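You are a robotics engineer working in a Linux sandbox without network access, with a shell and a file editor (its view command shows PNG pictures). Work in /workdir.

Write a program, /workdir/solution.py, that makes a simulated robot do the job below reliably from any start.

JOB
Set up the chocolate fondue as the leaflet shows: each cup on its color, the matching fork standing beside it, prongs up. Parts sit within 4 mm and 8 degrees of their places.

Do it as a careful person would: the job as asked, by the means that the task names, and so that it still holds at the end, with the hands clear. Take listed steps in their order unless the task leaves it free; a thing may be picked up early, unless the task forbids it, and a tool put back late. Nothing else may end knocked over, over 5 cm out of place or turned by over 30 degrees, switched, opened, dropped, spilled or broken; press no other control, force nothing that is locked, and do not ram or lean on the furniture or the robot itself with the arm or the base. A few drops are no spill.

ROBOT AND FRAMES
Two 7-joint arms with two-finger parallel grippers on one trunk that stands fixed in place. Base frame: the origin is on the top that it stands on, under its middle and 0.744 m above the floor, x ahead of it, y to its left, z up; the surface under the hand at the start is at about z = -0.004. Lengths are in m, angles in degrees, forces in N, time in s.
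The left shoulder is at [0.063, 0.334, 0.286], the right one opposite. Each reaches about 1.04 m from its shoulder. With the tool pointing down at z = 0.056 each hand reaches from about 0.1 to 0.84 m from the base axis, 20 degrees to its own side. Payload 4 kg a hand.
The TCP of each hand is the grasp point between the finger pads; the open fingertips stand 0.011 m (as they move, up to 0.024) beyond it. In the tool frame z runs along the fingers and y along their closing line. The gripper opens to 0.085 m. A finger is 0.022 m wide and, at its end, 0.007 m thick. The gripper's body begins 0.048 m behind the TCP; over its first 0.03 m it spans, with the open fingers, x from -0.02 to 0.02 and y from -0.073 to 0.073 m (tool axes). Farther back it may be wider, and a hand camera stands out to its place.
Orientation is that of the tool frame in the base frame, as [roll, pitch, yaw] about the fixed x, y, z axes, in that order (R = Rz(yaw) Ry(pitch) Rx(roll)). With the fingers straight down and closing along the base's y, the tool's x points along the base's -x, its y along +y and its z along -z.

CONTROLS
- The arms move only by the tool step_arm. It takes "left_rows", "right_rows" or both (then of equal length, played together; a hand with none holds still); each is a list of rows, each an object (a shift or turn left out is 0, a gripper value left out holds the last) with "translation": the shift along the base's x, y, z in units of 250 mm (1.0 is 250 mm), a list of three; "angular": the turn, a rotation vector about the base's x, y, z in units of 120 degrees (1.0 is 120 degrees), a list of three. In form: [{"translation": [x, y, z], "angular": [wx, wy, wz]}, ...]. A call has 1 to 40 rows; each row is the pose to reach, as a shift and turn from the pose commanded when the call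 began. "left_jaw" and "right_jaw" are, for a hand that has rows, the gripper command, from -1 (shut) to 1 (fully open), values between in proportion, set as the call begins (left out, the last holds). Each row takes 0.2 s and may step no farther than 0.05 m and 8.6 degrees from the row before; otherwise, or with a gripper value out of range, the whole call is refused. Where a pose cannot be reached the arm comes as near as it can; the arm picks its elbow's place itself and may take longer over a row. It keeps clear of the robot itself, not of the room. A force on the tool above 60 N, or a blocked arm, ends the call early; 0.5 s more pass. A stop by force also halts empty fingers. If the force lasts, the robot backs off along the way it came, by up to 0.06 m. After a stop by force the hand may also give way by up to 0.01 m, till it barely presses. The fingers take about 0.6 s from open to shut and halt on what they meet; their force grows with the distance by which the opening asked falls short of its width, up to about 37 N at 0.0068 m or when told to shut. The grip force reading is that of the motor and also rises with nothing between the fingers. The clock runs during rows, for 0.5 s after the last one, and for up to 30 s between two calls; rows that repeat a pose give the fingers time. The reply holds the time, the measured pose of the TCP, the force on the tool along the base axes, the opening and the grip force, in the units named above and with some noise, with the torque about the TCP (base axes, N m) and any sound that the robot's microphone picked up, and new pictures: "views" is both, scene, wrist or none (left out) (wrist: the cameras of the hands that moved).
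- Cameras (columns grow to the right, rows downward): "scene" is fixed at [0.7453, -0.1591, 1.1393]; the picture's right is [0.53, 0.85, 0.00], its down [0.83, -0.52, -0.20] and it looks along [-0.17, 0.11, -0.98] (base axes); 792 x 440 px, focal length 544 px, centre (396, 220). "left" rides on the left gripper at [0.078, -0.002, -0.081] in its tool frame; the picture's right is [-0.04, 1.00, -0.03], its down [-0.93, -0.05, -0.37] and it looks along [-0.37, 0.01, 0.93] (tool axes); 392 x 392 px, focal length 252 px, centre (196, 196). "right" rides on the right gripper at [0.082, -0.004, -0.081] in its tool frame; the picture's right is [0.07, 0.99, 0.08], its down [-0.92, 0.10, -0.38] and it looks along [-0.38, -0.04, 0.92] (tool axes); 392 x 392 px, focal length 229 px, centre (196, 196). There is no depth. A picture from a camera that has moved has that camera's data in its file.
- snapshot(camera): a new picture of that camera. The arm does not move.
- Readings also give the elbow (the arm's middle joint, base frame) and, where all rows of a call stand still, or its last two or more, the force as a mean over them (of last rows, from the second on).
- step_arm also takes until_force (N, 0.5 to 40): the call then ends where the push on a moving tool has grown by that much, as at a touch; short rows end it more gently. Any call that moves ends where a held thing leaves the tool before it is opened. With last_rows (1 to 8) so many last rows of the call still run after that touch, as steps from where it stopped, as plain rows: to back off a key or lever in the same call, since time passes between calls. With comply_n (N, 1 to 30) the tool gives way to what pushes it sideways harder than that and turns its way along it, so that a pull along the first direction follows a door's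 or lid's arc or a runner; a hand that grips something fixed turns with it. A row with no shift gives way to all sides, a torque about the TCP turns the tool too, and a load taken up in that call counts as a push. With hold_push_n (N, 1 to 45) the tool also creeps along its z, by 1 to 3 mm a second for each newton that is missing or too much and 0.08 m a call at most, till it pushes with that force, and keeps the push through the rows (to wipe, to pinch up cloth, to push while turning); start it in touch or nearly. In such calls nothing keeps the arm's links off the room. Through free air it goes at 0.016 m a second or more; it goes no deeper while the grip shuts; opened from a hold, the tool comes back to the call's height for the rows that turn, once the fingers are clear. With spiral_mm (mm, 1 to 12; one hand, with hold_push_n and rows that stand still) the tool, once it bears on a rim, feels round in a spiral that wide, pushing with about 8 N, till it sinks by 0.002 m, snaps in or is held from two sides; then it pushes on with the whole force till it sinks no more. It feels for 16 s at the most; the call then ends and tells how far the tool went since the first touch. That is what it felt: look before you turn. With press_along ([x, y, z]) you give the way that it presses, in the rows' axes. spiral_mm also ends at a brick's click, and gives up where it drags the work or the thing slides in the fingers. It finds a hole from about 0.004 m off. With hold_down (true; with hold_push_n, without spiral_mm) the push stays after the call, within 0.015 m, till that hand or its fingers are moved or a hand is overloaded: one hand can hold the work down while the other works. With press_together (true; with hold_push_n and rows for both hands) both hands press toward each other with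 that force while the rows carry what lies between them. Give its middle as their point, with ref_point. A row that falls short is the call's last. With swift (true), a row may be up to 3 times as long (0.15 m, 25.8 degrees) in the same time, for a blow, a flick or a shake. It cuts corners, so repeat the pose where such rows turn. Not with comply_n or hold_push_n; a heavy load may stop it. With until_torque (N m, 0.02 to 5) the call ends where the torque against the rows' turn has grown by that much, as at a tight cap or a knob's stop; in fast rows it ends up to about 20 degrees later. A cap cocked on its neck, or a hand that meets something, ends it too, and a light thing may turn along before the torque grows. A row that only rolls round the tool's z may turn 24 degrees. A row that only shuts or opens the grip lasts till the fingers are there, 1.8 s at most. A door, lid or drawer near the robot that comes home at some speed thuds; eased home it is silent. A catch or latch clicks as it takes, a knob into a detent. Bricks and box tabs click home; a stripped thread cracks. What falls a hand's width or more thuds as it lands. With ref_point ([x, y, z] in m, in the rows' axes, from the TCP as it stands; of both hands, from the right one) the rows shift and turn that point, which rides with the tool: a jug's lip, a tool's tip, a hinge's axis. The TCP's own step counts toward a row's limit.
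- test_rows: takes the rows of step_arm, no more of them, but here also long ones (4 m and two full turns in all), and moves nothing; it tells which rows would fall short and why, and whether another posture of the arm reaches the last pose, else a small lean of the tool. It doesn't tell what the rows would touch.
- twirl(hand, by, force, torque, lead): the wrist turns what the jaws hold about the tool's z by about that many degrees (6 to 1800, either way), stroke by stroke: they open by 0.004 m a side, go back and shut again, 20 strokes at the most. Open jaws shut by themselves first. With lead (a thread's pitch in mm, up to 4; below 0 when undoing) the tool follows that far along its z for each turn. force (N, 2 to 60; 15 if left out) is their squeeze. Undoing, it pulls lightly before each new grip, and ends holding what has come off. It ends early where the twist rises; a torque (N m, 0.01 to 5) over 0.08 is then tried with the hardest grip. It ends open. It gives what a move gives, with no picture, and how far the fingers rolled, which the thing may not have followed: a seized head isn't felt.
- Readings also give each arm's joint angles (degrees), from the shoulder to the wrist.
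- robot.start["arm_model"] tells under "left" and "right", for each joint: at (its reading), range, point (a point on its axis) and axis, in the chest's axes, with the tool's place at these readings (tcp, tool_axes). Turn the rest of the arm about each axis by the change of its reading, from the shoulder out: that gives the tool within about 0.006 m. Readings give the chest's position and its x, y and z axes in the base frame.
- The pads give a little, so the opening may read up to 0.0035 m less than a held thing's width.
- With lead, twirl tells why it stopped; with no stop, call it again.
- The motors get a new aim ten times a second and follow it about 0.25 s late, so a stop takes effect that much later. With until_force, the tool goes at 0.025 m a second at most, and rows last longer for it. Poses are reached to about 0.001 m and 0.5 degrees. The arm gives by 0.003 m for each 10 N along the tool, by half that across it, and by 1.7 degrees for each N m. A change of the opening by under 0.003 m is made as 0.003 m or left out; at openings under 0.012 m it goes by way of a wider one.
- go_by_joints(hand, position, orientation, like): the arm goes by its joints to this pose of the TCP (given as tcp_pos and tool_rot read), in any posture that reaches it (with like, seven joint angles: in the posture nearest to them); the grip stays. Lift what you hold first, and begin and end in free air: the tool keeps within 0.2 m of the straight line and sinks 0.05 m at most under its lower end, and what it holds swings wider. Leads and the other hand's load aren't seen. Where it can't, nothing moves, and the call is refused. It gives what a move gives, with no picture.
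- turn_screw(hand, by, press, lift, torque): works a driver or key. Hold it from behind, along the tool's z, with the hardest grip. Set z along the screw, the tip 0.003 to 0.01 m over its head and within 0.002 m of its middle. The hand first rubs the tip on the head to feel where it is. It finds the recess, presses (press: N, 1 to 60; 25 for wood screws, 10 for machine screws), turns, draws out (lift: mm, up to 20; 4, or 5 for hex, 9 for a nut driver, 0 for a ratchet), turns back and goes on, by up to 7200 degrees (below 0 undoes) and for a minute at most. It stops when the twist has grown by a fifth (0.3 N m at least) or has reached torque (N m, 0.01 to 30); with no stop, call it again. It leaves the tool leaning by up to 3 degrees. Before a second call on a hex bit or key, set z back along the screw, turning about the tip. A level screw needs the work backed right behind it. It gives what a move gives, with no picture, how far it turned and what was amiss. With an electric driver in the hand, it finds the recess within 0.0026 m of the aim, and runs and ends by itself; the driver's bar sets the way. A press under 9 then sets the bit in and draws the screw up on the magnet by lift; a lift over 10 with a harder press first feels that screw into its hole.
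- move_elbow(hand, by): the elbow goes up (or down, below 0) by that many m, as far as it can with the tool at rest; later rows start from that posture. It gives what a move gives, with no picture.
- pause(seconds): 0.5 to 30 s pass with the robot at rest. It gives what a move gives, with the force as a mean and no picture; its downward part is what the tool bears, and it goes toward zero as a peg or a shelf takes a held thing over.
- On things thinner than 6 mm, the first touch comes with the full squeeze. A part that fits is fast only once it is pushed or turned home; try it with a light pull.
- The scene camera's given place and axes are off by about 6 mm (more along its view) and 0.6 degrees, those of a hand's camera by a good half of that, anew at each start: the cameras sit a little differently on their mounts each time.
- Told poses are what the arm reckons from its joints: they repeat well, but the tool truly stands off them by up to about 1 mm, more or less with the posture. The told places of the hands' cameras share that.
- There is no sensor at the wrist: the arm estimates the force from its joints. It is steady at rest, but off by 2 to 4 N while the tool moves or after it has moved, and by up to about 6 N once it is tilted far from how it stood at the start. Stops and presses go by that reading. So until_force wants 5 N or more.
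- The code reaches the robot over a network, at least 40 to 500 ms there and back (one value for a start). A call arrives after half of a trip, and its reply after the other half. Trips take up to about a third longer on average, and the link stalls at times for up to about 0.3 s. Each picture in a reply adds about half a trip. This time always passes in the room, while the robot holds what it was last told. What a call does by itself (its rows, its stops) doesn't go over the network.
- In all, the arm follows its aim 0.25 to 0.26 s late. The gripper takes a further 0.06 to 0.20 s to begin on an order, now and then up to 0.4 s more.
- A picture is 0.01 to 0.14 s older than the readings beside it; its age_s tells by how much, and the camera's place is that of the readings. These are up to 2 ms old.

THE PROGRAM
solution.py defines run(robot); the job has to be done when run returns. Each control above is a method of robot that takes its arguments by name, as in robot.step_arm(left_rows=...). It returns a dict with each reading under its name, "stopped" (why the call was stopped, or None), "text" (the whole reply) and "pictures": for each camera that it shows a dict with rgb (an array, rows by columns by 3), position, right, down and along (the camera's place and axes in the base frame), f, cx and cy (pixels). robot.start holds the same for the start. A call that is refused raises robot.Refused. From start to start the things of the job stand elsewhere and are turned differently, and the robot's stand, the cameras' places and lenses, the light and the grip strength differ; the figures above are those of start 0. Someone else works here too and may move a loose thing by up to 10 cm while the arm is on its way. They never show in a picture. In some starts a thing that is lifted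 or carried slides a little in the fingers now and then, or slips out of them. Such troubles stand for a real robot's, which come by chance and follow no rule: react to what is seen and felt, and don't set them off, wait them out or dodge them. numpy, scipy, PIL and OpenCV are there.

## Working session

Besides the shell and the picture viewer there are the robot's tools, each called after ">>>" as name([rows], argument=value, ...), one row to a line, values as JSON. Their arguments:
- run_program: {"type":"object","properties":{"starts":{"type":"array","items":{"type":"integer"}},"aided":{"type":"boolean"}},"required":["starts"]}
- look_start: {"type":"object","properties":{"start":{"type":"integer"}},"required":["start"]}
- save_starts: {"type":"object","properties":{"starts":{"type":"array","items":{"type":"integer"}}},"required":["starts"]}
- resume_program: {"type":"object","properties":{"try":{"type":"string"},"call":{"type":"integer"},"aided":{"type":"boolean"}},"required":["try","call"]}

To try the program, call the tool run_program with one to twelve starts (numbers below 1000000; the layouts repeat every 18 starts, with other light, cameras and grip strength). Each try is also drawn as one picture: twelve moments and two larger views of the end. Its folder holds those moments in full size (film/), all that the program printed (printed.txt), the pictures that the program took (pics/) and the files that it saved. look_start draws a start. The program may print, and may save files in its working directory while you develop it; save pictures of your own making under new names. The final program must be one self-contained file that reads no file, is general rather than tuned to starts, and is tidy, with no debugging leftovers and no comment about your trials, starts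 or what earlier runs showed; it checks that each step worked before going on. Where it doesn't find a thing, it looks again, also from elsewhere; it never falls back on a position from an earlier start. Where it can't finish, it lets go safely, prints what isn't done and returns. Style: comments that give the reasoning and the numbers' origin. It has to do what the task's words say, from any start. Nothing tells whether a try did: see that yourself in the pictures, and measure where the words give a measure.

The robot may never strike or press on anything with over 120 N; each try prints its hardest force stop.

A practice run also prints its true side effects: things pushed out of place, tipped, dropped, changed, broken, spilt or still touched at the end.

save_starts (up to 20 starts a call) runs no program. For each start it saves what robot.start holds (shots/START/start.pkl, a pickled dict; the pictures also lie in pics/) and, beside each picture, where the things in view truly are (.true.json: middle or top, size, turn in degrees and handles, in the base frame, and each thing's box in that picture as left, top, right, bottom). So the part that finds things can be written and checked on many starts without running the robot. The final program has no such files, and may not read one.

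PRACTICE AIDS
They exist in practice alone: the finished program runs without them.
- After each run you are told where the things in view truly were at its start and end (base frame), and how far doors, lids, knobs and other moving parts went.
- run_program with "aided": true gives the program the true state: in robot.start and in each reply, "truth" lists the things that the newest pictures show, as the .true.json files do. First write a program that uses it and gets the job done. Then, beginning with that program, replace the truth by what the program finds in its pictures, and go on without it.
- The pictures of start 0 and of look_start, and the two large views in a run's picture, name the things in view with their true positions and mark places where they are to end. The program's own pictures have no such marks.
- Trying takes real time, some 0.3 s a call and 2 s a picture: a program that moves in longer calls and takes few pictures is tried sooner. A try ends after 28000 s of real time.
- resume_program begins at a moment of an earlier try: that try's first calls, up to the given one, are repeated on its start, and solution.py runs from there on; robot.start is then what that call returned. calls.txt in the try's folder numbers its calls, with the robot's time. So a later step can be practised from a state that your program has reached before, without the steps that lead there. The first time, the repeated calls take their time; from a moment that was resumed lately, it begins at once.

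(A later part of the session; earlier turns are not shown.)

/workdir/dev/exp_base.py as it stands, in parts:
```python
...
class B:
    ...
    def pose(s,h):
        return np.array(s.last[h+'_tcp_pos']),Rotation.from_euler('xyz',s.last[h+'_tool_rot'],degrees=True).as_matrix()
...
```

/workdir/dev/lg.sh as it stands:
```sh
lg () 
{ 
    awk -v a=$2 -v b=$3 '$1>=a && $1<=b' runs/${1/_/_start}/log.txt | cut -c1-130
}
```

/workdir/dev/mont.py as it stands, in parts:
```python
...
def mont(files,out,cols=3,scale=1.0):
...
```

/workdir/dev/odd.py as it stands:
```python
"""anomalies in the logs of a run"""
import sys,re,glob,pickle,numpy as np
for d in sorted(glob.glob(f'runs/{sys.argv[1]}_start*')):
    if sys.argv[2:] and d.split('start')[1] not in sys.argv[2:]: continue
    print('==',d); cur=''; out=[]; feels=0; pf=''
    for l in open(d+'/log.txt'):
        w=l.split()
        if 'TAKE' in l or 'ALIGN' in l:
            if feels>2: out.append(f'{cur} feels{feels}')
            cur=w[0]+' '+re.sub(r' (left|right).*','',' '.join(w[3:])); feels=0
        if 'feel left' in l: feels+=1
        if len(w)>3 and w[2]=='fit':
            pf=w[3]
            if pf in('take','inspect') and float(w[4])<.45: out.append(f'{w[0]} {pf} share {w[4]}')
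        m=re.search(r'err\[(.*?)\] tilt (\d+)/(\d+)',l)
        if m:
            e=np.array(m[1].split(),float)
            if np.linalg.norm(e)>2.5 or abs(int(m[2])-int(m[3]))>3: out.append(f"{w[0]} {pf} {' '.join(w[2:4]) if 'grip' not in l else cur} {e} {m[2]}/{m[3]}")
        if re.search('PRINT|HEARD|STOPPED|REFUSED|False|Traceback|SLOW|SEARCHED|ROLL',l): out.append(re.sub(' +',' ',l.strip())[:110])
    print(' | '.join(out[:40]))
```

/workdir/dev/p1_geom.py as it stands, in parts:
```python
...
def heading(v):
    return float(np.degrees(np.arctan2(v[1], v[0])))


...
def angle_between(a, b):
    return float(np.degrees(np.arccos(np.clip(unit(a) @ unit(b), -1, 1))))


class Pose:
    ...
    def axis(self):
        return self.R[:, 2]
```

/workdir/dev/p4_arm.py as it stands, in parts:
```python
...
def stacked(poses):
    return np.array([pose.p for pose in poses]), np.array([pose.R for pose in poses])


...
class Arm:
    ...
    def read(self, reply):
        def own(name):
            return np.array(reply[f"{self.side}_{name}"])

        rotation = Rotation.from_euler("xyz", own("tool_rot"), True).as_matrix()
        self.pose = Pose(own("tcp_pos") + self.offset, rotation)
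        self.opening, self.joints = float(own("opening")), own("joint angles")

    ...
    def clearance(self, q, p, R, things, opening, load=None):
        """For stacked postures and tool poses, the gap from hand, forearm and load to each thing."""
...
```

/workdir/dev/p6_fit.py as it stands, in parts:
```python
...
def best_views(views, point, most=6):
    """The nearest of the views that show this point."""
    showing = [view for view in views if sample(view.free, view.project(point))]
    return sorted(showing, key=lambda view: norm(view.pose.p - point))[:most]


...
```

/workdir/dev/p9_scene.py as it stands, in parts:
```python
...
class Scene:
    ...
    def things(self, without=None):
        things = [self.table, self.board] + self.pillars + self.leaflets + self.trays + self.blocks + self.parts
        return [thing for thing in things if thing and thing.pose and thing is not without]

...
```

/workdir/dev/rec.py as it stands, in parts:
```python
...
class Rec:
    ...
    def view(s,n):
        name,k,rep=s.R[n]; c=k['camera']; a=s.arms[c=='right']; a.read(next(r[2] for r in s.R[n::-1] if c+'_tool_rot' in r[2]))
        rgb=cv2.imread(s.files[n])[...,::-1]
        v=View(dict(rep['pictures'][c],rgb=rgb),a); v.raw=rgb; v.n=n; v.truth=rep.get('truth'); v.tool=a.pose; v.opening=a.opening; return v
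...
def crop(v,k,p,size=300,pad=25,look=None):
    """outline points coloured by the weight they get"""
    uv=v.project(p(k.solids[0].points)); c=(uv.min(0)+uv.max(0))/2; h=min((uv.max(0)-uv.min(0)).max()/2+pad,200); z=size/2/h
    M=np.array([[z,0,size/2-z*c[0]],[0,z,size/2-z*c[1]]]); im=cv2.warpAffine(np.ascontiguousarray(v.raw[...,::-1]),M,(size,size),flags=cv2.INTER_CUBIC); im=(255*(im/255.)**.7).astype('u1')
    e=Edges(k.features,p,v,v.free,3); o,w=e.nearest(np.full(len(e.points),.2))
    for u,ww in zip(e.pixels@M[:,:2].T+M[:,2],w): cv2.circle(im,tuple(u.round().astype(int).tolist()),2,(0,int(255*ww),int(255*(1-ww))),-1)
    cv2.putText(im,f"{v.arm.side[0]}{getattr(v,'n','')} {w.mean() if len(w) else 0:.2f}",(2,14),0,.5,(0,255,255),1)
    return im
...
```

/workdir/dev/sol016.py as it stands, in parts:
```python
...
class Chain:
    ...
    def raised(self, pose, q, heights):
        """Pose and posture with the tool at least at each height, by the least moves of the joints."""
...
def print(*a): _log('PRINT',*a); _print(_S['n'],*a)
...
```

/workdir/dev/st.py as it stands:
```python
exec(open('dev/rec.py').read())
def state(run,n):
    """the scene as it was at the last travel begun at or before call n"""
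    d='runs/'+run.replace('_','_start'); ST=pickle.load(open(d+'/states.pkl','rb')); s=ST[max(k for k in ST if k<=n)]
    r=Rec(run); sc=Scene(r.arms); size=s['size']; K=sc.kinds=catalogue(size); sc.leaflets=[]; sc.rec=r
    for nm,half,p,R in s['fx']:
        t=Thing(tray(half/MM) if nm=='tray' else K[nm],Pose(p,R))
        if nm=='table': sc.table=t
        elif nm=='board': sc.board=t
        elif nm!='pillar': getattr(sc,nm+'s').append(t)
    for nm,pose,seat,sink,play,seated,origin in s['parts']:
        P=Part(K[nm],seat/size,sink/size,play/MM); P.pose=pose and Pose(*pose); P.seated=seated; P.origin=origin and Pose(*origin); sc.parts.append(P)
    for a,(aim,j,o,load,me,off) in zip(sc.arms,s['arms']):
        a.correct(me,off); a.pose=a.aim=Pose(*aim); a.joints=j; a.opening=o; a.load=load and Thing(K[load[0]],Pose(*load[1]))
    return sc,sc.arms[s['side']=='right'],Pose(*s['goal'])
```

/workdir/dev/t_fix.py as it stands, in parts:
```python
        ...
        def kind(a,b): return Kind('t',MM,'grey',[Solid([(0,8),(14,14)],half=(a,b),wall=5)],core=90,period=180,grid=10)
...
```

>>> run_program(starts=[62,67,68,69,70,71,73,74,75,76])

```text
start 62: the program ran to its end; ended at 1148 s after 593 calls; force stops 0; side effects: none; picture: runs/022_start62/film.png
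truly, at the start (base frame, m): fondue board middle [0.478, -0.083, 0.008], turned 71.0 degrees; candle holder middle [0.535, 0.158, 0.008], turned -104.0 degrees; tea light middle [0.549, 0.224, 0.008], turned -159.0 degrees; stand post middle [0.577, 0.256, 0.04], turned -24.0 degrees; stand post middle [0.518, 0.252, 0.04], turned -10.0 degrees; stand post middle [0.588, 0.294, 0.04], turned -34.0 degrees; stand post middle [0.551, 0.306, 0.04], turned 102.0 degrees; pot rest middle [0.446, 0.313, 0.011], turned -107.0 degrees; fondue pot middle [0.43, 0.195, 0.029], turned -107.0 degrees; red dipping cup middle [0.634, 0.197, 0.017], turned -55.0 degrees; red fondue fork middle [0.342, -0.447, 0.006], turned -96.0 degrees; orange dipping cup middle [0.525, -0.443, 0.017], turned 10.0 degrees; orange fondue fork middle [0.364, -0.334, 0.006], turned 79.0 degrees; yellow dipping cup middle [0.666, 0.266, 0.017], turned -135.0 degrees; yellow fondue fork middle [0.334, -0.522, 0.006], turned -96.0 degrees; green dipping cup middle [0.511, -0.526, 0.017], turned -6.0 degrees
truly, at the end (base frame, m): fondue board middle [0.478, -0.083, 0.008], turned 71.0 degrees; candle holder middle [0.478, -0.084, 0.021], turned -108.0 degrees; tea light middle [0.478, -0.084, 0.029], turned -133.0 degrees; stand post middle [0.505, -0.138, 0.043], turned -57.0 degrees; stand post middle [0.452, -0.028, 0.043], turned -75.0 degrees; stand post middle [0.423, -0.11, 0.043], turned -111.0 degrees; stand post middle [0.534, -0.057, 0.043], turned 69.0 degrees; pot rest middle [0.478, -0.083, 0.077], turned 161.0 degrees; fondue pot middle [0.501, -0.091, 0.103], turned 70.0 degrees; red dipping cup middle [0.386, -0.162, 0.03], turned -133.0 degrees; red fondue fork middle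 [0.371, -0.206, 0.091], turned -110.0 degrees; orange dipping cup middle [0.442, -0.182, 0.03], turned 26.0 degrees; orange fondue fork middle [0.428, -0.226, 0.091], turned -109.0 degrees; yellow dipping cup middle [0.501, -0.202, 0.03], turned -155.0 degrees; yellow fondue fork middle [0.485, -0.246, 0.091], turned -110.0 degrees; green dipping cup middle [0.457, 0.035, 0.031], turned 77.0 degrees
593 The fondue is set up.
calls 593 clock 1147.4 cpu 101

start 67: the program ran to its end; ended at 1020 s after 580 calls; force stops 0; side effects: none; picture: runs/022_start67/film.png
truly, at the start (base frame, m): fondue board middle [0.486, -0.049, 0.002], turned 105.0 degrees; candle holder middle [0.577, 0.184, 0.003], turned 28.0 degrees; tea light middle [0.591, 0.248, 0.002], turned -176.0 degrees; stand post middle [0.59, 0.323, 0.034], turned 163.0 degrees; stand post middle [0.551, 0.324, 0.034], turned 36.0 degrees; stand post middle [0.584, 0.39, 0.034], turned -81.0 degrees; stand post middle [0.551, 0.363, 0.034], turned -9.0 degrees; pot rest middle [0.449, 0.342, 0.006], turned -94.0 degrees; fondue pot middle [0.462, 0.232, 0.024], turned 103.0 degrees; red dipping cup middle [0.645, 0.279, 0.012], turned -137.0 degrees; red fondue fork middle [0.38, -0.388, 0.001], turned -102.0 degrees; orange dipping cup middle [0.538, -0.418, 0.012], turned 95.0 degrees; orange fondue fork middle [0.415, -0.277, 0.001], turned 79.0 degrees; yellow dipping cup middle [0.644, 0.353, 0.012], turned -109.0 degrees; yellow fondue fork middle [0.364, -0.462, 0.001], turned -102.0 degrees; green dipping cup middle [0.515, -0.486, 0.012], turned -5.0 degrees
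truly, at the end (base frame, m): fondue board middle [0.486, -0.049, 0.002], turned 105.0 degrees; stand post middle [0.432, -0.019, 0.038], turned -7.0 degrees; stand post middle [0.516, 0.005, 0.038], turned -126.0 degrees; pot rest middle [0.486, -0.048, 0.072], turned 105.0 degrees; fondue pot middle [0.509, -0.042, 0.097], turned 106.0 degrees; red dipping cup middle [0.456, -0.166, 0.025], turned -136.0 degrees; red fondue fork middle [0.468, -0.211, 0.086], turned -75.0 degrees; orange dipping cup middle [0.514, -0.149, 0.025], turned 81.0 degrees; orange fondue fork middle [0.526, -0.194, 0.086], turned 105.0 degrees; yellow dipping cup middle [0.572, -0.133, 0.025], turned -108.0 degrees; yellow fondue fork middle [0.583, -0.178, 0.086], turned 105.0 degrees; green dipping cup middle [0.4, 0.037, 0.025], turned 54.0 degrees; green fondue fork middle [0.388, 0.081, 0.086], turned 105.0 degrees; blue dipping cup middle [0.458, 0.052, 0.025], turned -163.0 degrees; blue fondue fork middle [0.445, 0.098, 0.086], turned 106.0 degrees; purple dipping cup middle [0.516, 0.069, 0.025], turned -96.0 degrees
580 The fondue is set up.
calls 580 clock 1019.6 cpu 92

start 68: the program ran to its end; ended at 959 s after 528 calls; force stops 0; side effects: none; picture: runs/022_start68/film.png
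truly, at the start (base frame, m): fondue board middle [0.478, 0.121, 0.007], turned 96.0 degrees; candle holder middle [0.512, 0.41, 0.008], turned -141.0 degrees; tea light middle [0.5, 0.466, 0.007], turned 68.0 degrees; stand post middle [0.47, 0.527, 0.04], turned -119.0 degrees; stand post middle [0.432, 0.515, 0.04], turned -74.0 degrees; stand post middle [0.445, 0.591, 0.04], turned -136.0 degrees; stand post middle [0.42, 0.553, 0.04], turned -136.0 degrees; pot rest middle [0.323, 0.488, 0.011], turned -72.0 degrees; fondue pot middle [0.374, 0.381, 0.029], turned -88.0 degrees; red dipping cup middle [0.55, 0.508, 0.017], turned 178.0 degrees; red fondue fork middle [0.506, -0.226, 0.005], turned -81.0 degrees; orange dipping cup middle [0.654, -0.183, 0.017], turned 142.0 degrees; orange fondue fork middle [0.477, -0.11, 0.005], turned 87.0 degrees; yellow dipping cup middle [0.529, 0.581, 0.017], turned 36.0 degrees; yellow fondue fork middle [0.519, -0.304, 0.005], turned -81.0 degrees; green dipping cup middle [0.663, -0.265, 0.017], turned 127.0 degrees
truly, at the end (base frame, m): fondue board middle [0.478, 0.121, 0.007], turned 96.0 degrees; stand post middle [0.516, 0.17, 0.044], turned -175.0 degrees; pot rest middle [0.478, 0.122, 0.078], turned -174.0 degrees; fondue pot middle [0.502, 0.125, 0.104], turned 99.0 degrees; red dipping cup middle [0.43, 0.009, 0.03], turned 65.0 degrees; red fondue fork middle [0.434, -0.038, 0.092], turned 97.0 degrees; orange dipping cup middle [0.489, 0.015, 0.03], turned 119.0 degrees; orange fondue fork middle [0.494, -0.032, 0.092], turned -84.0 degrees; yellow dipping cup middle [0.551, 0.022, 0.03], turned -18.0 degrees; yellow fondue fork middle [0.555, -0.026, 0.092], turned 96.0 degrees; green dipping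 cup middle [0.405, 0.221, 0.03], turned 162.0 degrees; green fondue fork middle [0.4, 0.266, 0.092], turned -84.0 degrees; blue dipping cup middle [0.466, 0.227, 0.03], turned 97.0 degrees; blue fondue fork middle [0.461, 0.274, 0.092], turned -83.0 degrees; purple dipping cup middle [0.526, 0.233, 0.03], turned 39.0 degrees; purple fondue fork middle [0.522, 0.28, 0.092], turned -84.0 degrees
528 The fondue is set up.
calls 528 clock 959.3 cpu 86

start 69: the program ran to its end; ended at 1161 s after 568 calls; force stops 0; side effects: none; picture: runs/022_start69/film.png
truly, at the start (base frame, m): fondue board middle [0.478, 0.026, 0.009], turned 89.0 degrees; candle holder middle [0.572, 0.295, 0.01], turned -163.0 degrees; tea light middle [0.554, 0.371, 0.009], turned -135.0 degrees; stand post middle [0.597, 0.428, 0.043], turned -115.0 degrees; stand post middle [0.535, 0.404, 0.043], turned 114.0 degrees; stand post middle [0.568, 0.479, 0.043], turned -62.0 degrees; stand post middle [0.518, 0.493, 0.043], turned -55.0 degrees; pot rest middle [0.423, 0.432, 0.013], turned -82.0 degrees; fondue pot middle [0.451, 0.311, 0.032], turned -110.0 degrees; red dipping cup middle [0.645, 0.408, 0.019], turned -77.0 degrees; red fondue fork middle [0.453, -0.32, 0.007], turned -93.0 degrees; orange dipping cup middle [0.591, -0.319, 0.019], turned 0.0 degrees; orange fondue fork middle [0.461, -0.21, 0.007], turned 85.0 degrees; yellow dipping cup middle [0.646, 0.488, 0.019], turned -155.0 degrees; yellow fondue fork middle [0.449, -0.394, 0.007], turned -93.0 degrees; green dipping cup middle [0.629, -0.39, 0.019], turned -142.0 degrees
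truly, at the end (base frame, m): fondue board middle [0.478, 0.026, 0.009], turned 89.0 degrees; stand post middle [0.525, 0.071, 0.047], turned -101.0 degrees; pot rest middle [0.478, 0.027, 0.083], turned 179.0 degrees; fondue pot middle [0.505, 0.029, 0.11], turned 92.0 degrees; red dipping cup middle [0.411, -0.083, 0.033], turned -87.0 degrees; red fondue fork middle [0.41, -0.131, 0.098], turned -91.0 degrees; orange dipping cup middle [0.475, -0.085, 0.033], turned 28.0 degrees; orange fondue fork middle [0.474, -0.134, 0.098], turned -91.0 degrees; yellow dipping cup middle [0.54, -0.086, 0.033], turned 174.0 degrees; yellow fondue fork middle [0.538, -0.135, 0.098], turned -92.0 degrees; green dipping cup middle [0.418, 0.139, 0.033], turned -85.0 degrees; green fondue fork middle [0.419, 0.187, 0.098], turned -91.0 degrees; blue dipping cup middle [0.481, 0.138, 0.033], turned 119.0 degrees; blue fondue fork middle [0.482, 0.186, 0.098], turned 89.0 degrees; purple dipping cup middle [0.545, 0.135, 0.033], turned -61.0 degrees; purple fondue fork middle [0.546, 0.185, 0.098], turned 89.0 degrees
568 The fondue is set up.
calls 568 clock 1160.4 cpu 83

start 70: the program ran to its end; ended at 1520 s after 653 calls; force stops 0; side effects: none; picture: runs/022_start70/film.png
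truly, at the start (base frame, m): fondue board middle [0.503, 0.059, 0.006], turned 84.0 degrees; candle holder middle [0.577, 0.328, 0.006], turned -65.0 degrees; tea light middle [0.596, 0.388, 0.006], turned 126.0 degrees; stand post middle [0.608, 0.423, 0.038], turned 6.0 degrees; stand post middle [0.568, 0.428, 0.038], turned 153.0 degrees; stand post middle [0.613, 0.463, 0.038], turned 21.0 degrees; stand post middle [0.549, 0.478, 0.038], turned 116.0 degrees; pot rest middle [0.466, 0.458, 0.01], turned 81.0 degrees; fondue pot middle [0.471, 0.335, 0.028], turned -134.0 degrees; red dipping cup middle [0.653, 0.376, 0.016], turned 59.0 degrees; red fondue fork middle [0.443, -0.319, 0.004], turned -95.0 degrees; orange dipping cup middle [0.622, -0.318, 0.016], turned -70.0 degrees; orange fondue fork middle [0.454, -0.202, 0.004], turned 84.0 degrees; yellow dipping cup middle [0.67, 0.455, 0.016], turned 99.0 degrees; yellow fondue fork middle [0.436, -0.4, 0.004], turned -95.0 degrees; green dipping cup middle [0.602, -0.384, 0.016], turned -161.0 degrees
truly, at the end (base frame, m): fondue board middle [0.503, 0.059, 0.006], turned 84.0 degrees; stand post middle [0.464, 0.108, 0.042], turned -38.0 degrees; stand post middle [0.552, 0.099, 0.042], turned 124.0 degrees; pot rest middle [0.504, 0.06, 0.077], turned -6.0 degrees; fondue pot middle [0.527, 0.057, 0.103], turned 85.0 degrees; red dipping cup middle [0.431, -0.041, 0.029], turned 54.0 degrees; red fondue fork middle [0.426, -0.089, 0.091], turned -96.0 degrees; orange dipping cup middle [0.492, -0.048, 0.029], turned -105.0 degrees; orange fondue fork middle [0.487, -0.094, 0.091], turned -96.0 degrees; yellow dipping cup middle [0.554, -0.054, 0.029], turned 63.0 degrees; yellow fondue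 fork middle [0.548, -0.102, 0.091], turned -96.0 degrees; green dipping cup middle [0.454, 0.173, 0.029], turned 92.0 degrees; green fondue fork middle [0.459, 0.219, 0.091], turned 84.0 degrees; blue dipping cup middle [0.515, 0.166, 0.029], turned 85.0 degrees; blue fondue fork middle [0.52, 0.214, 0.091], turned 84.0 degrees; purple dipping cup middle [0.577, 0.16, 0.029], turned -68.0 degrees
135 green cup: the fingers did not close on it
653 The fondue is set up.
calls 653 clock 1519.5 cpu 223

start 71: the program ran to its end; ended at 1110 s after 590 calls; force stops 0; side effects: none; picture: runs/022_start71/film.png
truly, at the start (base frame, m): fondue board middle [0.51, 0.079, 0.003], turned 95.0 degrees; candle holder middle [0.531, 0.366, 0.003], turned -3.0 degrees; tea light middle [0.498, 0.413, 0.003], turned -8.0 degrees; stand post middle [0.499, 0.487, 0.036], turned -102.0 degrees; stand post middle [0.461, 0.472, 0.036], turned 109.0 degrees; stand post middle [0.484, 0.525, 0.036], turned -150.0 degrees; stand post middle [0.434, 0.53, 0.036], turned 87.0 degrees; pot rest middle [0.356, 0.448, 0.007], turned -69.0 degrees; fondue pot middle [0.418, 0.321, 0.025], turned -62.0 degrees; red dipping cup middle [0.58, 0.482, 0.013], turned 118.0 degrees; red fondue fork middle [0.507, -0.287, 0.001], turned -82.0 degrees; orange dipping cup middle [0.653, -0.233, 0.013], turned -106.0 degrees; orange fondue fork middle [0.481, -0.167, 0.001], turned 106.0 degrees; yellow dipping cup middle [0.547, 0.535, 0.013], turned 70.0 degrees; yellow fondue fork middle [0.518, -0.367, 0.001], turned -82.0 degrees; green dipping cup middle [0.669, -0.339, 0.013], turned -62.0 degrees
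truly, at the end (base frame, m): fondue board middle [0.51, 0.079, 0.003], turned 95.0 degrees; stand post middle [0.552, 0.127, 0.04], turned 32.0 degrees; pot rest middle [0.511, 0.078, 0.075], turned 5.0 degrees; fondue pot middle [0.536, 0.081, 0.102], turned 96.0 degrees; red dipping cup middle [0.457, -0.035, 0.027], turned 106.0 degrees; red fondue fork middle [0.462, -0.083, 0.09], turned 95.0 degrees; orange dipping cup middle [0.519, -0.031, 0.027], turned -55.0 degrees; orange fondue fork middle [0.524, -0.079, 0.09], turned -85.0 degrees; yellow dipping cup middle [0.582, -0.025, 0.027], turned 45.0 degrees; yellow fondue fork middle [0.586, -0.072, 0.09], turned 95.0 degrees; green dipping cup middle [0.44, 0.182, 0.027], turned -13.0 degrees; green fondue fork middle [0.435, 0.231, 0.09], turned 95.0 degrees; blue dipping cup middle [0.502, 0.187, 0.027], turned -89.0 degrees; blue fondue fork middle [0.498, 0.235, 0.09], turned 95.0 degrees; purple dipping cup middle [0.564, 0.192, 0.027], turned 100.0 degrees; purple fondue fork middle [0.561, 0.241, 0.09], turned -85.0 degrees
590 The fondue is set up.
calls 590 clock 1109.9 cpu 95

start 73: the program ran to its end; ended at 1724 s after 695 calls; force stops 0; side effects: none; picture: runs/022_start73/film.png
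truly, at the start (base frame, m): fondue board middle [0.437, 0.044, 0.004], turned 102.0 degrees; candle holder middle [0.599, 0.212, 0.001], turned 126.0 degrees; tea light middle [0.473, 0.383, 0.004], turned -114.0 degrees; stand post middle [0.475, 0.428, 0.036], turned -134.0 degrees; stand post middle [0.437, 0.417, 0.036], turned -7.0 degrees; stand post middle [0.464, 0.466, 0.036], turned 149.0 degrees; stand post middle [0.403, 0.442, 0.036], turned 139.0 degrees; pot rest middle [0.334, 0.405, 0.008], turned -74.0 degrees; fondue pot middle [0.369, 0.294, 0.026], turned 133.0 degrees; red dipping cup middle [0.562, 0.402, 0.014], turned 22.0 degrees; red fondue fork middle [0.549, -0.313, 0.003], turned -88.0 degrees; orange dipping cup middle [0.696, -0.296, 0.014], turned -35.0 degrees; orange fondue fork middle [0.551, -0.194, 0.003], turned 91.0 degrees; yellow dipping cup middle [0.515, 0.485, 0.014], turned -169.0 degrees; yellow fondue fork middle [0.552, -0.39, 0.003], turned -88.0 degrees; green dipping cup middle [0.7, -0.37, 0.014], turned -14.0 degrees
truly, at the end (base frame, m): fondue board middle [0.437, 0.044, 0.004], turned 102.0 degrees; candle holder middle [0.437, 0.045, 0.018], turned 109.0 degrees; tea light middle [0.437, 0.044, 0.026], turned -67.0 degrees; stand post middle [0.489, 0.011, 0.04], turned -137.0 degrees; stand post middle [0.386, 0.078, 0.04], turned -70.0 degrees; stand post middle [0.47, 0.096, 0.04], turned 90.0 degrees; stand post middle [0.404, -0.007, 0.04], turned 106.0 degrees; pot rest middle [0.455, 0.248, 0.014], turned 175.0 degrees; fondue pot middle [0.368, 0.294, 0.026], turned 133.0 degrees; red dipping cup middle [0.4, -0.071, 0.027], turned -70.0 degrees; red fondue fork middle [0.549, -0.313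, 0.003], turned -88.0 degrees; orange dipping cup middle [0.459, -0.059, 0.027], turned -52.0 degrees; orange fondue fork middle [0.551, -0.194, 0.003], turned 91.0 degrees; yellow dipping cup middle [0.518, -0.046, 0.027], turned 173.0 degrees; yellow fondue fork middle [0.552, -0.39, 0.003], turned -88.0 degrees; green dipping cup middle [0.357, 0.134, 0.027], turned 89.0 degrees
293 rest: stopped (left hand): the held thing left the tool; the commanded pose is now the measured one
354 rest: no hand can take it
414 rest: no hand can take it
510 rest: no hand can take it
570 rest: no hand can take it
632 rest: no hand can take it
692 rest: no hand can take it
695 Not done: rest, pot, blue fork, orange fork, purple fork, green fork, yellow fork, red fork
calls 695 clock 1723.5 cpu 962

start 74: the program ran to its end; ended at 1117 s after 612 calls; force stops 0; side effects: none; picture: runs/022_start74/film.png
truly, at the start (base frame, m): fondue board middle [0.465, 0.021, 0.008], turned 86.0 degrees; candle holder middle [0.553, 0.275, 0.008], turned -102.0 degrees; tea light middle [0.545, 0.355, 0.008], turned -70.0 degrees; stand post middle [0.571, 0.413, 0.04], turned -120.0 degrees; stand post middle [0.506, 0.404, 0.04], turned -50.0 degrees; stand post middle [0.572, 0.453, 0.04], turned 133.0 degrees; stand post middle [0.53, 0.476, 0.04], turned 171.0 degrees; pot rest middle [0.422, 0.426, 0.011], turned -173.0 degrees; fondue pot middle [0.442, 0.31, 0.03], turned -91.0 degrees; red dipping cup middle [0.624, 0.369, 0.017], turned -58.0 degrees; red fondue fork middle [0.469, -0.326, 0.006], turned -93.0 degrees; orange dipping cup middle [0.64, -0.305, 0.018], turned 143.0 degrees; orange fondue fork middle [0.467, -0.213, 0.006], turned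 -92.0 degrees; yellow dipping cup middle [0.641, 0.44, 0.017], turned -14.0 degrees; yellow fondue fork middle [0.465, -0.406, 0.006], turned -93.0 degrees; green dipping cup middle [0.641, -0.39, 0.018], turned -39.0 degrees
truly, at the end (base frame, m): fondue board middle [0.465, 0.021, 0.008], turned 86.0 degrees; stand post middle [0.512, 0.062, 0.044], turned -168.0 degrees; pot rest middle [0.465, 0.021, 0.079], turned 86.0 degrees; fondue pot middle [0.489, 0.019, 0.105], turned 87.0 degrees; red dipping cup middle [0.395, -0.082, 0.031], turned -49.0 degrees; red fondue fork middle [0.393, -0.129, 0.093], turned -94.0 degrees; orange dipping cup middle [0.457, -0.086, 0.031], turned 124.0 degrees; orange fondue fork middle [0.454, -0.134, 0.093], turned 86.0 degrees; yellow dipping cup middle [0.519, -0.091, 0.031], turned -33.0 degrees; yellow fondue fork middle [0.516, -0.138, 0.093], turned -94.0 degrees; green dipping cup middle [0.412, 0.133, 0.031], turned -14.0 degrees; green fondue fork middle [0.415, 0.181, 0.093], turned -95.0 degrees; blue dipping cup middle [0.473, 0.128, 0.031], turned -9.0 degrees; blue fondue fork middle [0.476, 0.177, 0.093], turned 86.0 degrees; purple dipping cup middle [0.535, 0.124, 0.031], turned -98.0 degrees; purple fondue fork middle [0.538, 0.172, 0.093], turned -94.0 degrees
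129 green cup: it is no longer where it was
612 The fondue is set up.
calls 612 clock 1116.8 cpu 138

start 75: the program ran to its end; ended at 1265 s after 600 calls; force stops 0; side effects: none; picture: runs/022_start75/film.png
truly, at the start (base frame, m): fondue board middle [0.443, -0.083, 0.01], turned 99.0 degrees; candle holder middle [0.566, 0.194, 0.01], turned -4.0 degrees; tea light middle [0.564, 0.256, 0.01], turned 120.0 degrees; stand post middle [0.573, 0.308, 0.042], turned 48.0 degrees; stand post middle [0.511, 0.299, 0.042], turned -97.0 degrees; stand post middle [0.573, 0.347, 0.042], turned -117.0 degrees; stand post middle [0.513, 0.335, 0.042], turned 118.0 degrees; pot rest middle [0.431, 0.324, 0.013], turned 0.0 degrees; fondue pot middle [0.439, 0.205, 0.031], turned -99.0 degrees; red dipping cup middle [0.643, 0.269, 0.019], turned -68.0 degrees; red fondue fork middle [0.408, -0.432, 0.008], turned -92.0 degrees; orange dipping cup middle [0.575, -0.407, 0.02], turned 21.0 degrees; orange fondue fork middle [0.419, -0.313, 0.008], turned 85.0 degrees; yellow dipping cup middle [0.645, 0.329, 0.019], turned 46.0 degrees; yellow fondue fork middle [0.405, -0.508, 0.008], turned -92.0 degrees; green dipping cup middle [0.588, -0.498, 0.02], turned -77.0 degrees
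truly, at the end (base frame, m): fondue board middle [0.443, -0.083, 0.01], turned 99.0 degrees; candle holder middle [0.443, -0.084, 0.023], turned -10.0 degrees; tea light middle [0.443, -0.084, 0.031], turned 128.0 degrees; stand post middle [0.393, -0.048, 0.045], turned -73.0 degrees; stand post middle [0.407, -0.132, 0.045], turned 133.0 degrees; stand post middle [0.479, -0.034, 0.045], turned 67.0 degrees; pot rest middle [0.443, -0.083, 0.079], turned -171.0 degrees; fondue pot middle [0.466, -0.08, 0.104], turned 99.0 degrees; red dipping cup middle [0.4, -0.196, 0.032], turned -45.0 degrees; red fondue fork middle [0.407, -0.243, 0.093], turned -81.0 degrees; orange dipping cup middle [0.459, -0.187, 0.032], turned -14.0 degrees; orange fondue fork middle [0.467, -0.232, 0.093], turned -81.0 degrees; yellow dipping cup middle [0.519, -0.177, 0.032], turned 39.0 degrees; yellow fondue fork middle [0.526, -0.223, 0.093], turned -81.0 degrees; green dipping cup middle [0.368, 0.012, 0.032], turned -9.0 degrees; green fondue fork middle [0.36, 0.056, 0.093], turned 99.0 degrees
600 The fondue is set up.
calls 600 clock 1264.4 cpu 111

start 76: the program ran to its end; ended at 721 s after 419 calls; force stops 0; side effects: none; picture: runs/022_start76/film.png
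truly, at the start (base frame, m): fondue board middle [0.564, -0.076, 0.005], turned 79.0 degrees; candle holder middle [0.572, 0.184, 0.005], turned -33.0 degrees; tea light middle [0.594, 0.231, 0.005], turned -54.0 degrees; stand post middle [0.624, 0.291, 0.036], turned -76.0 degrees; stand post middle [0.586, 0.301, 0.036], turned 121.0 degrees; stand post middle [0.635, 0.328, 0.036], turned -114.0 degrees; stand post middle [0.597, 0.339, 0.036], turned -82.0 degrees; pot rest middle [0.486, 0.344, 0.008], turned -99.0 degrees; fondue pot middle [0.459, 0.241, 0.026], turned -123.0 degrees; red dipping cup middle [0.662, 0.233, 0.014], turned 67.0 degrees; red fondue fork middle [0.443, -0.421, 0.003], turned -95.0 degrees; orange dipping cup middle [0.6, -0.424, 0.015], turned -17.0 degrees; orange fondue fork middle [0.452, -0.317, 0.003], turned 87.0 degrees; yellow dipping cup middle [0.707, 0.306, 0.014], turned -166.0 degrees; yellow fondue fork middle [0.436, -0.494, 0.003], turned -95.0 degrees; green dipping cup middle [0.602, -0.484, 0.015], turned -60.0 degrees
truly, at the end (base frame, m): fondue board middle [0.564, -0.076, 0.005], turned 79.0 degrees; candle holder middle [0.564, -0.076, 0.018], turned 1.0 degrees; tea light middle [0.564, -0.075, 0.026], turned -142.0 degrees; stand post middle [0.514, -0.11, 0.04], turned -145.0 degrees; stand post middle [0.529, -0.026, 0.04], turned 36.0 degrees; stand post middle [0.598, -0.125, 0.04], turned -153.0 degrees; stand post middle [0.613, -0.041, 0.04], turned -107.0 degrees; pot rest middle [0.565, -0.075, 0.073], turned 79.0 degrees; fondue pot middle [0.587, -0.079, 0.098], turned 80.0 degrees; red dipping cup middle [0.486, -0.167, 0.027], turned 87.0 degrees; red fondue fork middle [0.443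, -0.421, 0.003], turned -95.0 degrees; orange dipping cup middle [0.545, -0.177, 0.027], turned 46.0 degrees; orange fondue fork middle [0.536, -0.223, 0.087], turned -146.0 degrees; yellow dipping cup middle [0.603, -0.188, 0.027], turned 140.0 degrees; yellow fondue fork middle [0.436, -0.494, 0.003], turned -95.0 degrees; green dipping cup middle [0.525, 0.038, 0.027], turned -9.0 degrees
412 yellow fork: there is no clear way
413 yellow fork: there is no clear way
414 yellow fork: there is no clear way
415 yellow fork: there is no clear way
416 yellow fork: there is no clear way
417 yellow fork: there is no clear way
418 yellow fork: there is no clear way
419 An arm could not move clear: there is no clear way
419 Not done: yellow fork, red fork, blue fork's prongs, orange fork's prongs, purple fork's prongs, green fork's prongs
calls 419 clock 720.5 cpu 101
```

```bash
cd /workdir; python3 dev/odd.py 022 | cut -c1-520; . dev/lg.sh; lg 022_76 385 413 | grep -v check_grip; cat > /tmp/t.py <<'E'
exec(open('dev/st.py').read())
sc,arm,goal=state('022_76',412); T=sc.things()
for a in sc.arms:
    print(a.side,a.aim.p.round(3),a.aim.axis.round(2),a.joints,a.opening)
    g=a.clearance(a.joints[None],*stacked([a.aim]),T,a.opening)[0]; print([(t.kind.name,round(x*1000)) for t,x in zip(T+[a.neighbour],g) if x<.03])
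print(a.chain.low,a.chain.high)
sc,arm,goal=state('022_73',353); p=[p for p in sc.parts if p.sort=='rest'][0]; print(p.centre,angle_between(p.pose.axis,Z),p.pose.axis,heading(p.pose.R[:,0]))
r=sc.rec; V=best_views([r.view(n) for n in r.shots if 300<n<353],p.centre,3)
mont([crop(v,p.kind,p.pose,330,50) for v in V],'/tmp/m.png',3,1)
E
OMP_NUM_THREADS=1 python3 /tmp/t.py
```

```text
== runs/022_start62
226 inspect share 0.43 | 242 inspect share 0.33 | 275 inspect share 0.38 | 292 inspect share 0.41 | 368 take share 0.39 | 422 inspect share 0.42 | 593 1147 PRINT The fondue is set up.
== runs/022_start67
76 take share 0.44 | 94 take share 0.39 | 577 inspect share 0.42 | 580 1020 PRINT The fondue is set up.
== runs/022_start68
94 take share 0.40 | 159 purple cup feels3 | 299 take share 0.43 | 413 take share 0.40 | 525 inspect share 0.42 | 528 959 PRINT The fondue is set up.
== runs/022_start69
244 inspect share 0.38 | 278 inspect share 0.40 | 425 yellow fork feels7 | 568 1160 PRINT The fondue is set up.
== runs/022_start70
135 322 PRINT green cup: the fingers did not close on it | 186 460 SEARCHED green cup [ 0.606 -0.341 0.021] | 294 723 SLOW dq30 dt3.6 off1 | 327 inspect share 0.36 | 361 inspect share 0.42 | 363 858 SLOW dq30 dt3.6 off0 | 378 inspect share 0.40 | 475 1116 SLOW dq27 dt3.4 off2 | 567 orange fork feels3 | 653 1520 PRINT The fondue is set up.
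== runs/022_start71
590 1110 PRINT The fondue is set up.
== runs/022_start73
75 take share 0.41 | 291 494 STOPPED go_by_joints stopped (left hand): the held thing left the tool; the commanded pose is now the  | 293 496 PRINT rest: stopped (left hand): the held thing left the tool; the commanded pose is now the measured  | 343 623 SEARCHED rest [0.454 0.249 0.015] | 354 674 PRINT rest: no hand can take it | 403 793 SEARCHED rest [0.454 0.249 0.015] | 414 844 PRINT rest: no hand can take it | 499 1138 SEARCHED rest [0.454 0.25 0.015] | 510 1180 PRINT rest: no hand can take it | 559 1300 SEARC
== runs/022_start74
129 take share 0.00 | 129 252 PRINT green cup: it is no longer where it was | 169 338 SEARCHED green cup [ 0.634 -0.308 0.018] | 299 inspect share 0.44 | 353 take share 0.44 | 612 1117 PRINT The fondue is set up.
== runs/022_start75
74 take share 0.43 | 93 take share 0.42 | 279 inspect share 0.38 | 302 take share 0.43 | 600 1264 PRINT The fondue is set up.
== runs/022_start76
412 704 PRINT yellow fork: there is no clear way | 413 706 PRINT yellow fork: there is no clear way | 414 709 PRINT yellow fork: there is no clear way | 415 711 PRINT yellow fork: there is no clear way | 416 713 PRINT yellow fork: there is no clear way | 417 715 PRINT yellow fork: there is no clear way | 418 718 PRINT yellow fork: there is no clear way | 419 720 PRINT An arm could not move clear: there is no clear way | 419 720 PRINT Not done: yellow fork, red fork, blue fork's prongs, orange fork's prongs, purple 
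 386   654   fit inspect 0.61 v1 [ 0.3 -1.1 -0. ] [ 0.5 -0.1 -0. ]
 386   654   fit inspect 0.64 v1 [-0.1 -0.1  0. ] [0.3 0.3 0. ]
 386   654   inspect purple fork True 0.17
 386   654 TAKE green fork right [ 0.494 -0.389  0.003] tilt 20
 395   675   fit take 0.77 v1 [ 0.3 -0.6  0. ] [-0.   0.  -0.8]
 395   675   fit take 0.83 v1 [0.  0.4 0.1] [ 0. -0.  1.]
 397   680   feel left 0.1 [0.1 0.1]
 398   681   shut 0.0108 24.7
 399   682   took 0.0108
 406   695     grip 0.0108 
 406   695   fit fit_board 0.72 v1 [ 0.3  0.4 -0. ] [0. 0. 0.]
 408   700   feel left 7.2 [0.2 0.4]
 411   702   fit inspect 0.82 v1 [-0.3 -0.   0. ] [ 0.1 -0.3 -0. ]
 411   702   fit inspect 0.82 v1 [-0. -0.  0.] [-0.2 -0.1 -0. ]
 411   702   inspect green fork True 0.22
 411   702 TAKE yellow fork right [ 0.484 -0.499  0.003] tilt 20
 412   704 PRINT yellow fork: there is no clear way
 413   706 PRINT yellow fork: there is no clear way
left [0.37  0.54  0.336] [-0. -0. -1.] [-31.5   8.9   3.5  91.3  -0.7  80.   34.9] 0.0251
[]
right [0.484 0.124 0.098] [ 0.71 -0.61 -0.34] [  78.9   78.3   19.7   45.7   43.5   90.3 -123.6] 0.0189
[('leaflet', 1), ('arm', 28)]
[-160. -116. -160.   24. -160. -108. -157.] [160. 116. 160. 139. 160. 108. 157.]
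[0.4541319  0.24948118 0.01519471] 163.7449515684664 [ 0.04937702 -0.27552411 -0.96002519] 83.5252035580951
```

View /tmp/m.png

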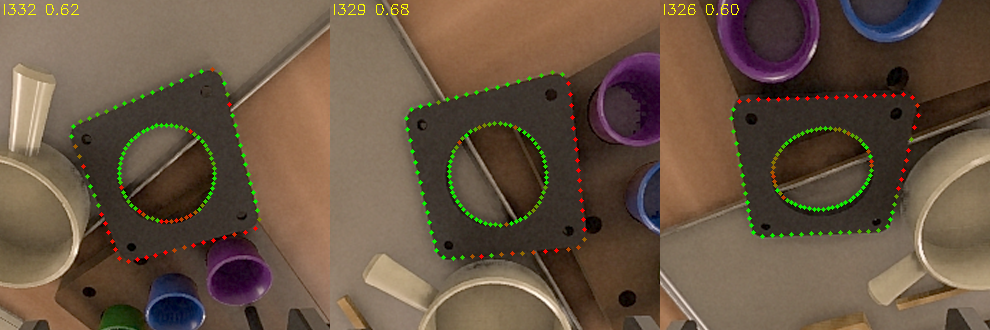

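```bash
cd /workdir && cat > /tmp/t.py <<'E'
exec(open('dev/st.py').read())
sc,a,goal=state('022_76',412); T=sc.things(); names=[t.kind.name for t in T+[a.neighbour]]
print([(l.pose.p.round(3),heading(l.pose.R[:,0])) for l in sc.leaflets])
for pose,q in list(a.chain.raised(a.aim,a.joints,np.arange(.1,.45,.012)))[::3]:
    g=a.clearance(q[None],*stacked([pose]),T,a.opening)[0]; print(pose.p.round(3),q.round(0),[(n,round(x*1000)) for n,x in zip(names,g) if x<.03])
E
OMP_NUM_THREADS=1 python3 /tmp/t.py; grep -h "leaflet" runs/022*/log.txt | cut -c11-90
```

```text
[(array([ 0.277, -0.054, -0.004]), -3.3446456984617474)]
[0.484 0.124 0.098] [  79.   78.   20.   46.   44.   90. -124.] [('leaflet', 1), ('arm', 28)]
[0.484 0.124 0.136] [  79.   75.   20.   47.   44.   91. -121.] [('leaflet', 25), ('arm', 5)]
[0.484 0.123 0.172] [  79.   71.   21.   48.   45.   92. -119.] [('arm', -9)]
[0.484 0.122 0.208] [  80.   68.   21.   48.   45.   94. -117.] [('arm', -22)]
[0.483 0.122 0.244] [  80.   65.   21.   47.   46.   95. -114.] [('arm', -22)]
[0.483 0.121 0.28 ] [  80.   63.   22.   46.   47.   97. -110.] [('arm', -21)]
[0.483 0.12  0.316] [  80.   61.   22.   44.   48.   99. -107.] [('arm', -20)]
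[0.483 0.119 0.352] [  79.   59.   23.   42.   48.  101. -103.] [('arm', -19)]
[0.482 0.118 0.388] [ 79.  57.  23.  38.  49. 103. -99.] [('arm', -18)]
[0.482 0.116 0.424] [ 79.  56.  24.  34.  51. 105. -94.] [('arm', -16)]
   find leaflet [0.64, 0.46, 0.44] [0.199 0.049 0.128]
   fit find_leaflet 0.64 v3 [-0.  0.  0.] [ 0.  0. -0.]
   find leaflet [0.68, 0.47, 0.44] [ 0.194 -0.032  0.127]
   fit find_leaflet 0.69 v5 [ 0.1 -0.1  0. ] [0. 0. 0.]
   find leaflet [0.73, 0.49, 0.46] [0.22  0.027 0.128]
   fit find_leaflet 0.73 v5 [-0. -0. -0.] [ 0.  0. -0.]
   find leaflet [0.81, 0.52, 0.5] [0.217 0.008 0.131]
   fit find_leaflet 0.80 v6 [ 0.1 -0.   0. ] [ 0.  0. -0.]
   find leaflet [0.65, 0.43, 0.37] [ 0.21  -0.02   0.127]
   fit find_leaflet 0.67 v4 [0.1 0.  0. ] [0. 0. 0.]
   find leaflet [0.83, 0.49, 0.42] [ 0.221 -0.025  0.125]
   fit find_leaflet 0.79 v4 [ 1.6 -0.1  0. ] [ 0.  0. -0.]
   find leaflet [0.65, 0.5, 0.46] [0.215 0.013 0.125]
   fit find_leaflet 0.65 v5 [-0. -0.  0.] [ 0.  0. -0.]
   find leaflet [0.75, 0.58, 0.54] [ 0.215 -0.047  0.129]
   fit find_leaflet 0.72 v3 [1.  0.3 0. ] [0. 0. 0.]
   find leaflet [0.71, 0.45, 0.44] [0.189 0.03  0.131]
   fit find_leaflet 0.71 v3 [-0.3  0.1  0. ] [0. 0. 0.]
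   find leaflet [0.82, 0.54, 0.48] [ 0.201 -0.05   0.128]
   fit find_leaflet 0.84 v3 [0.5 0.7 0. ] [0.  0.  0.1]
```

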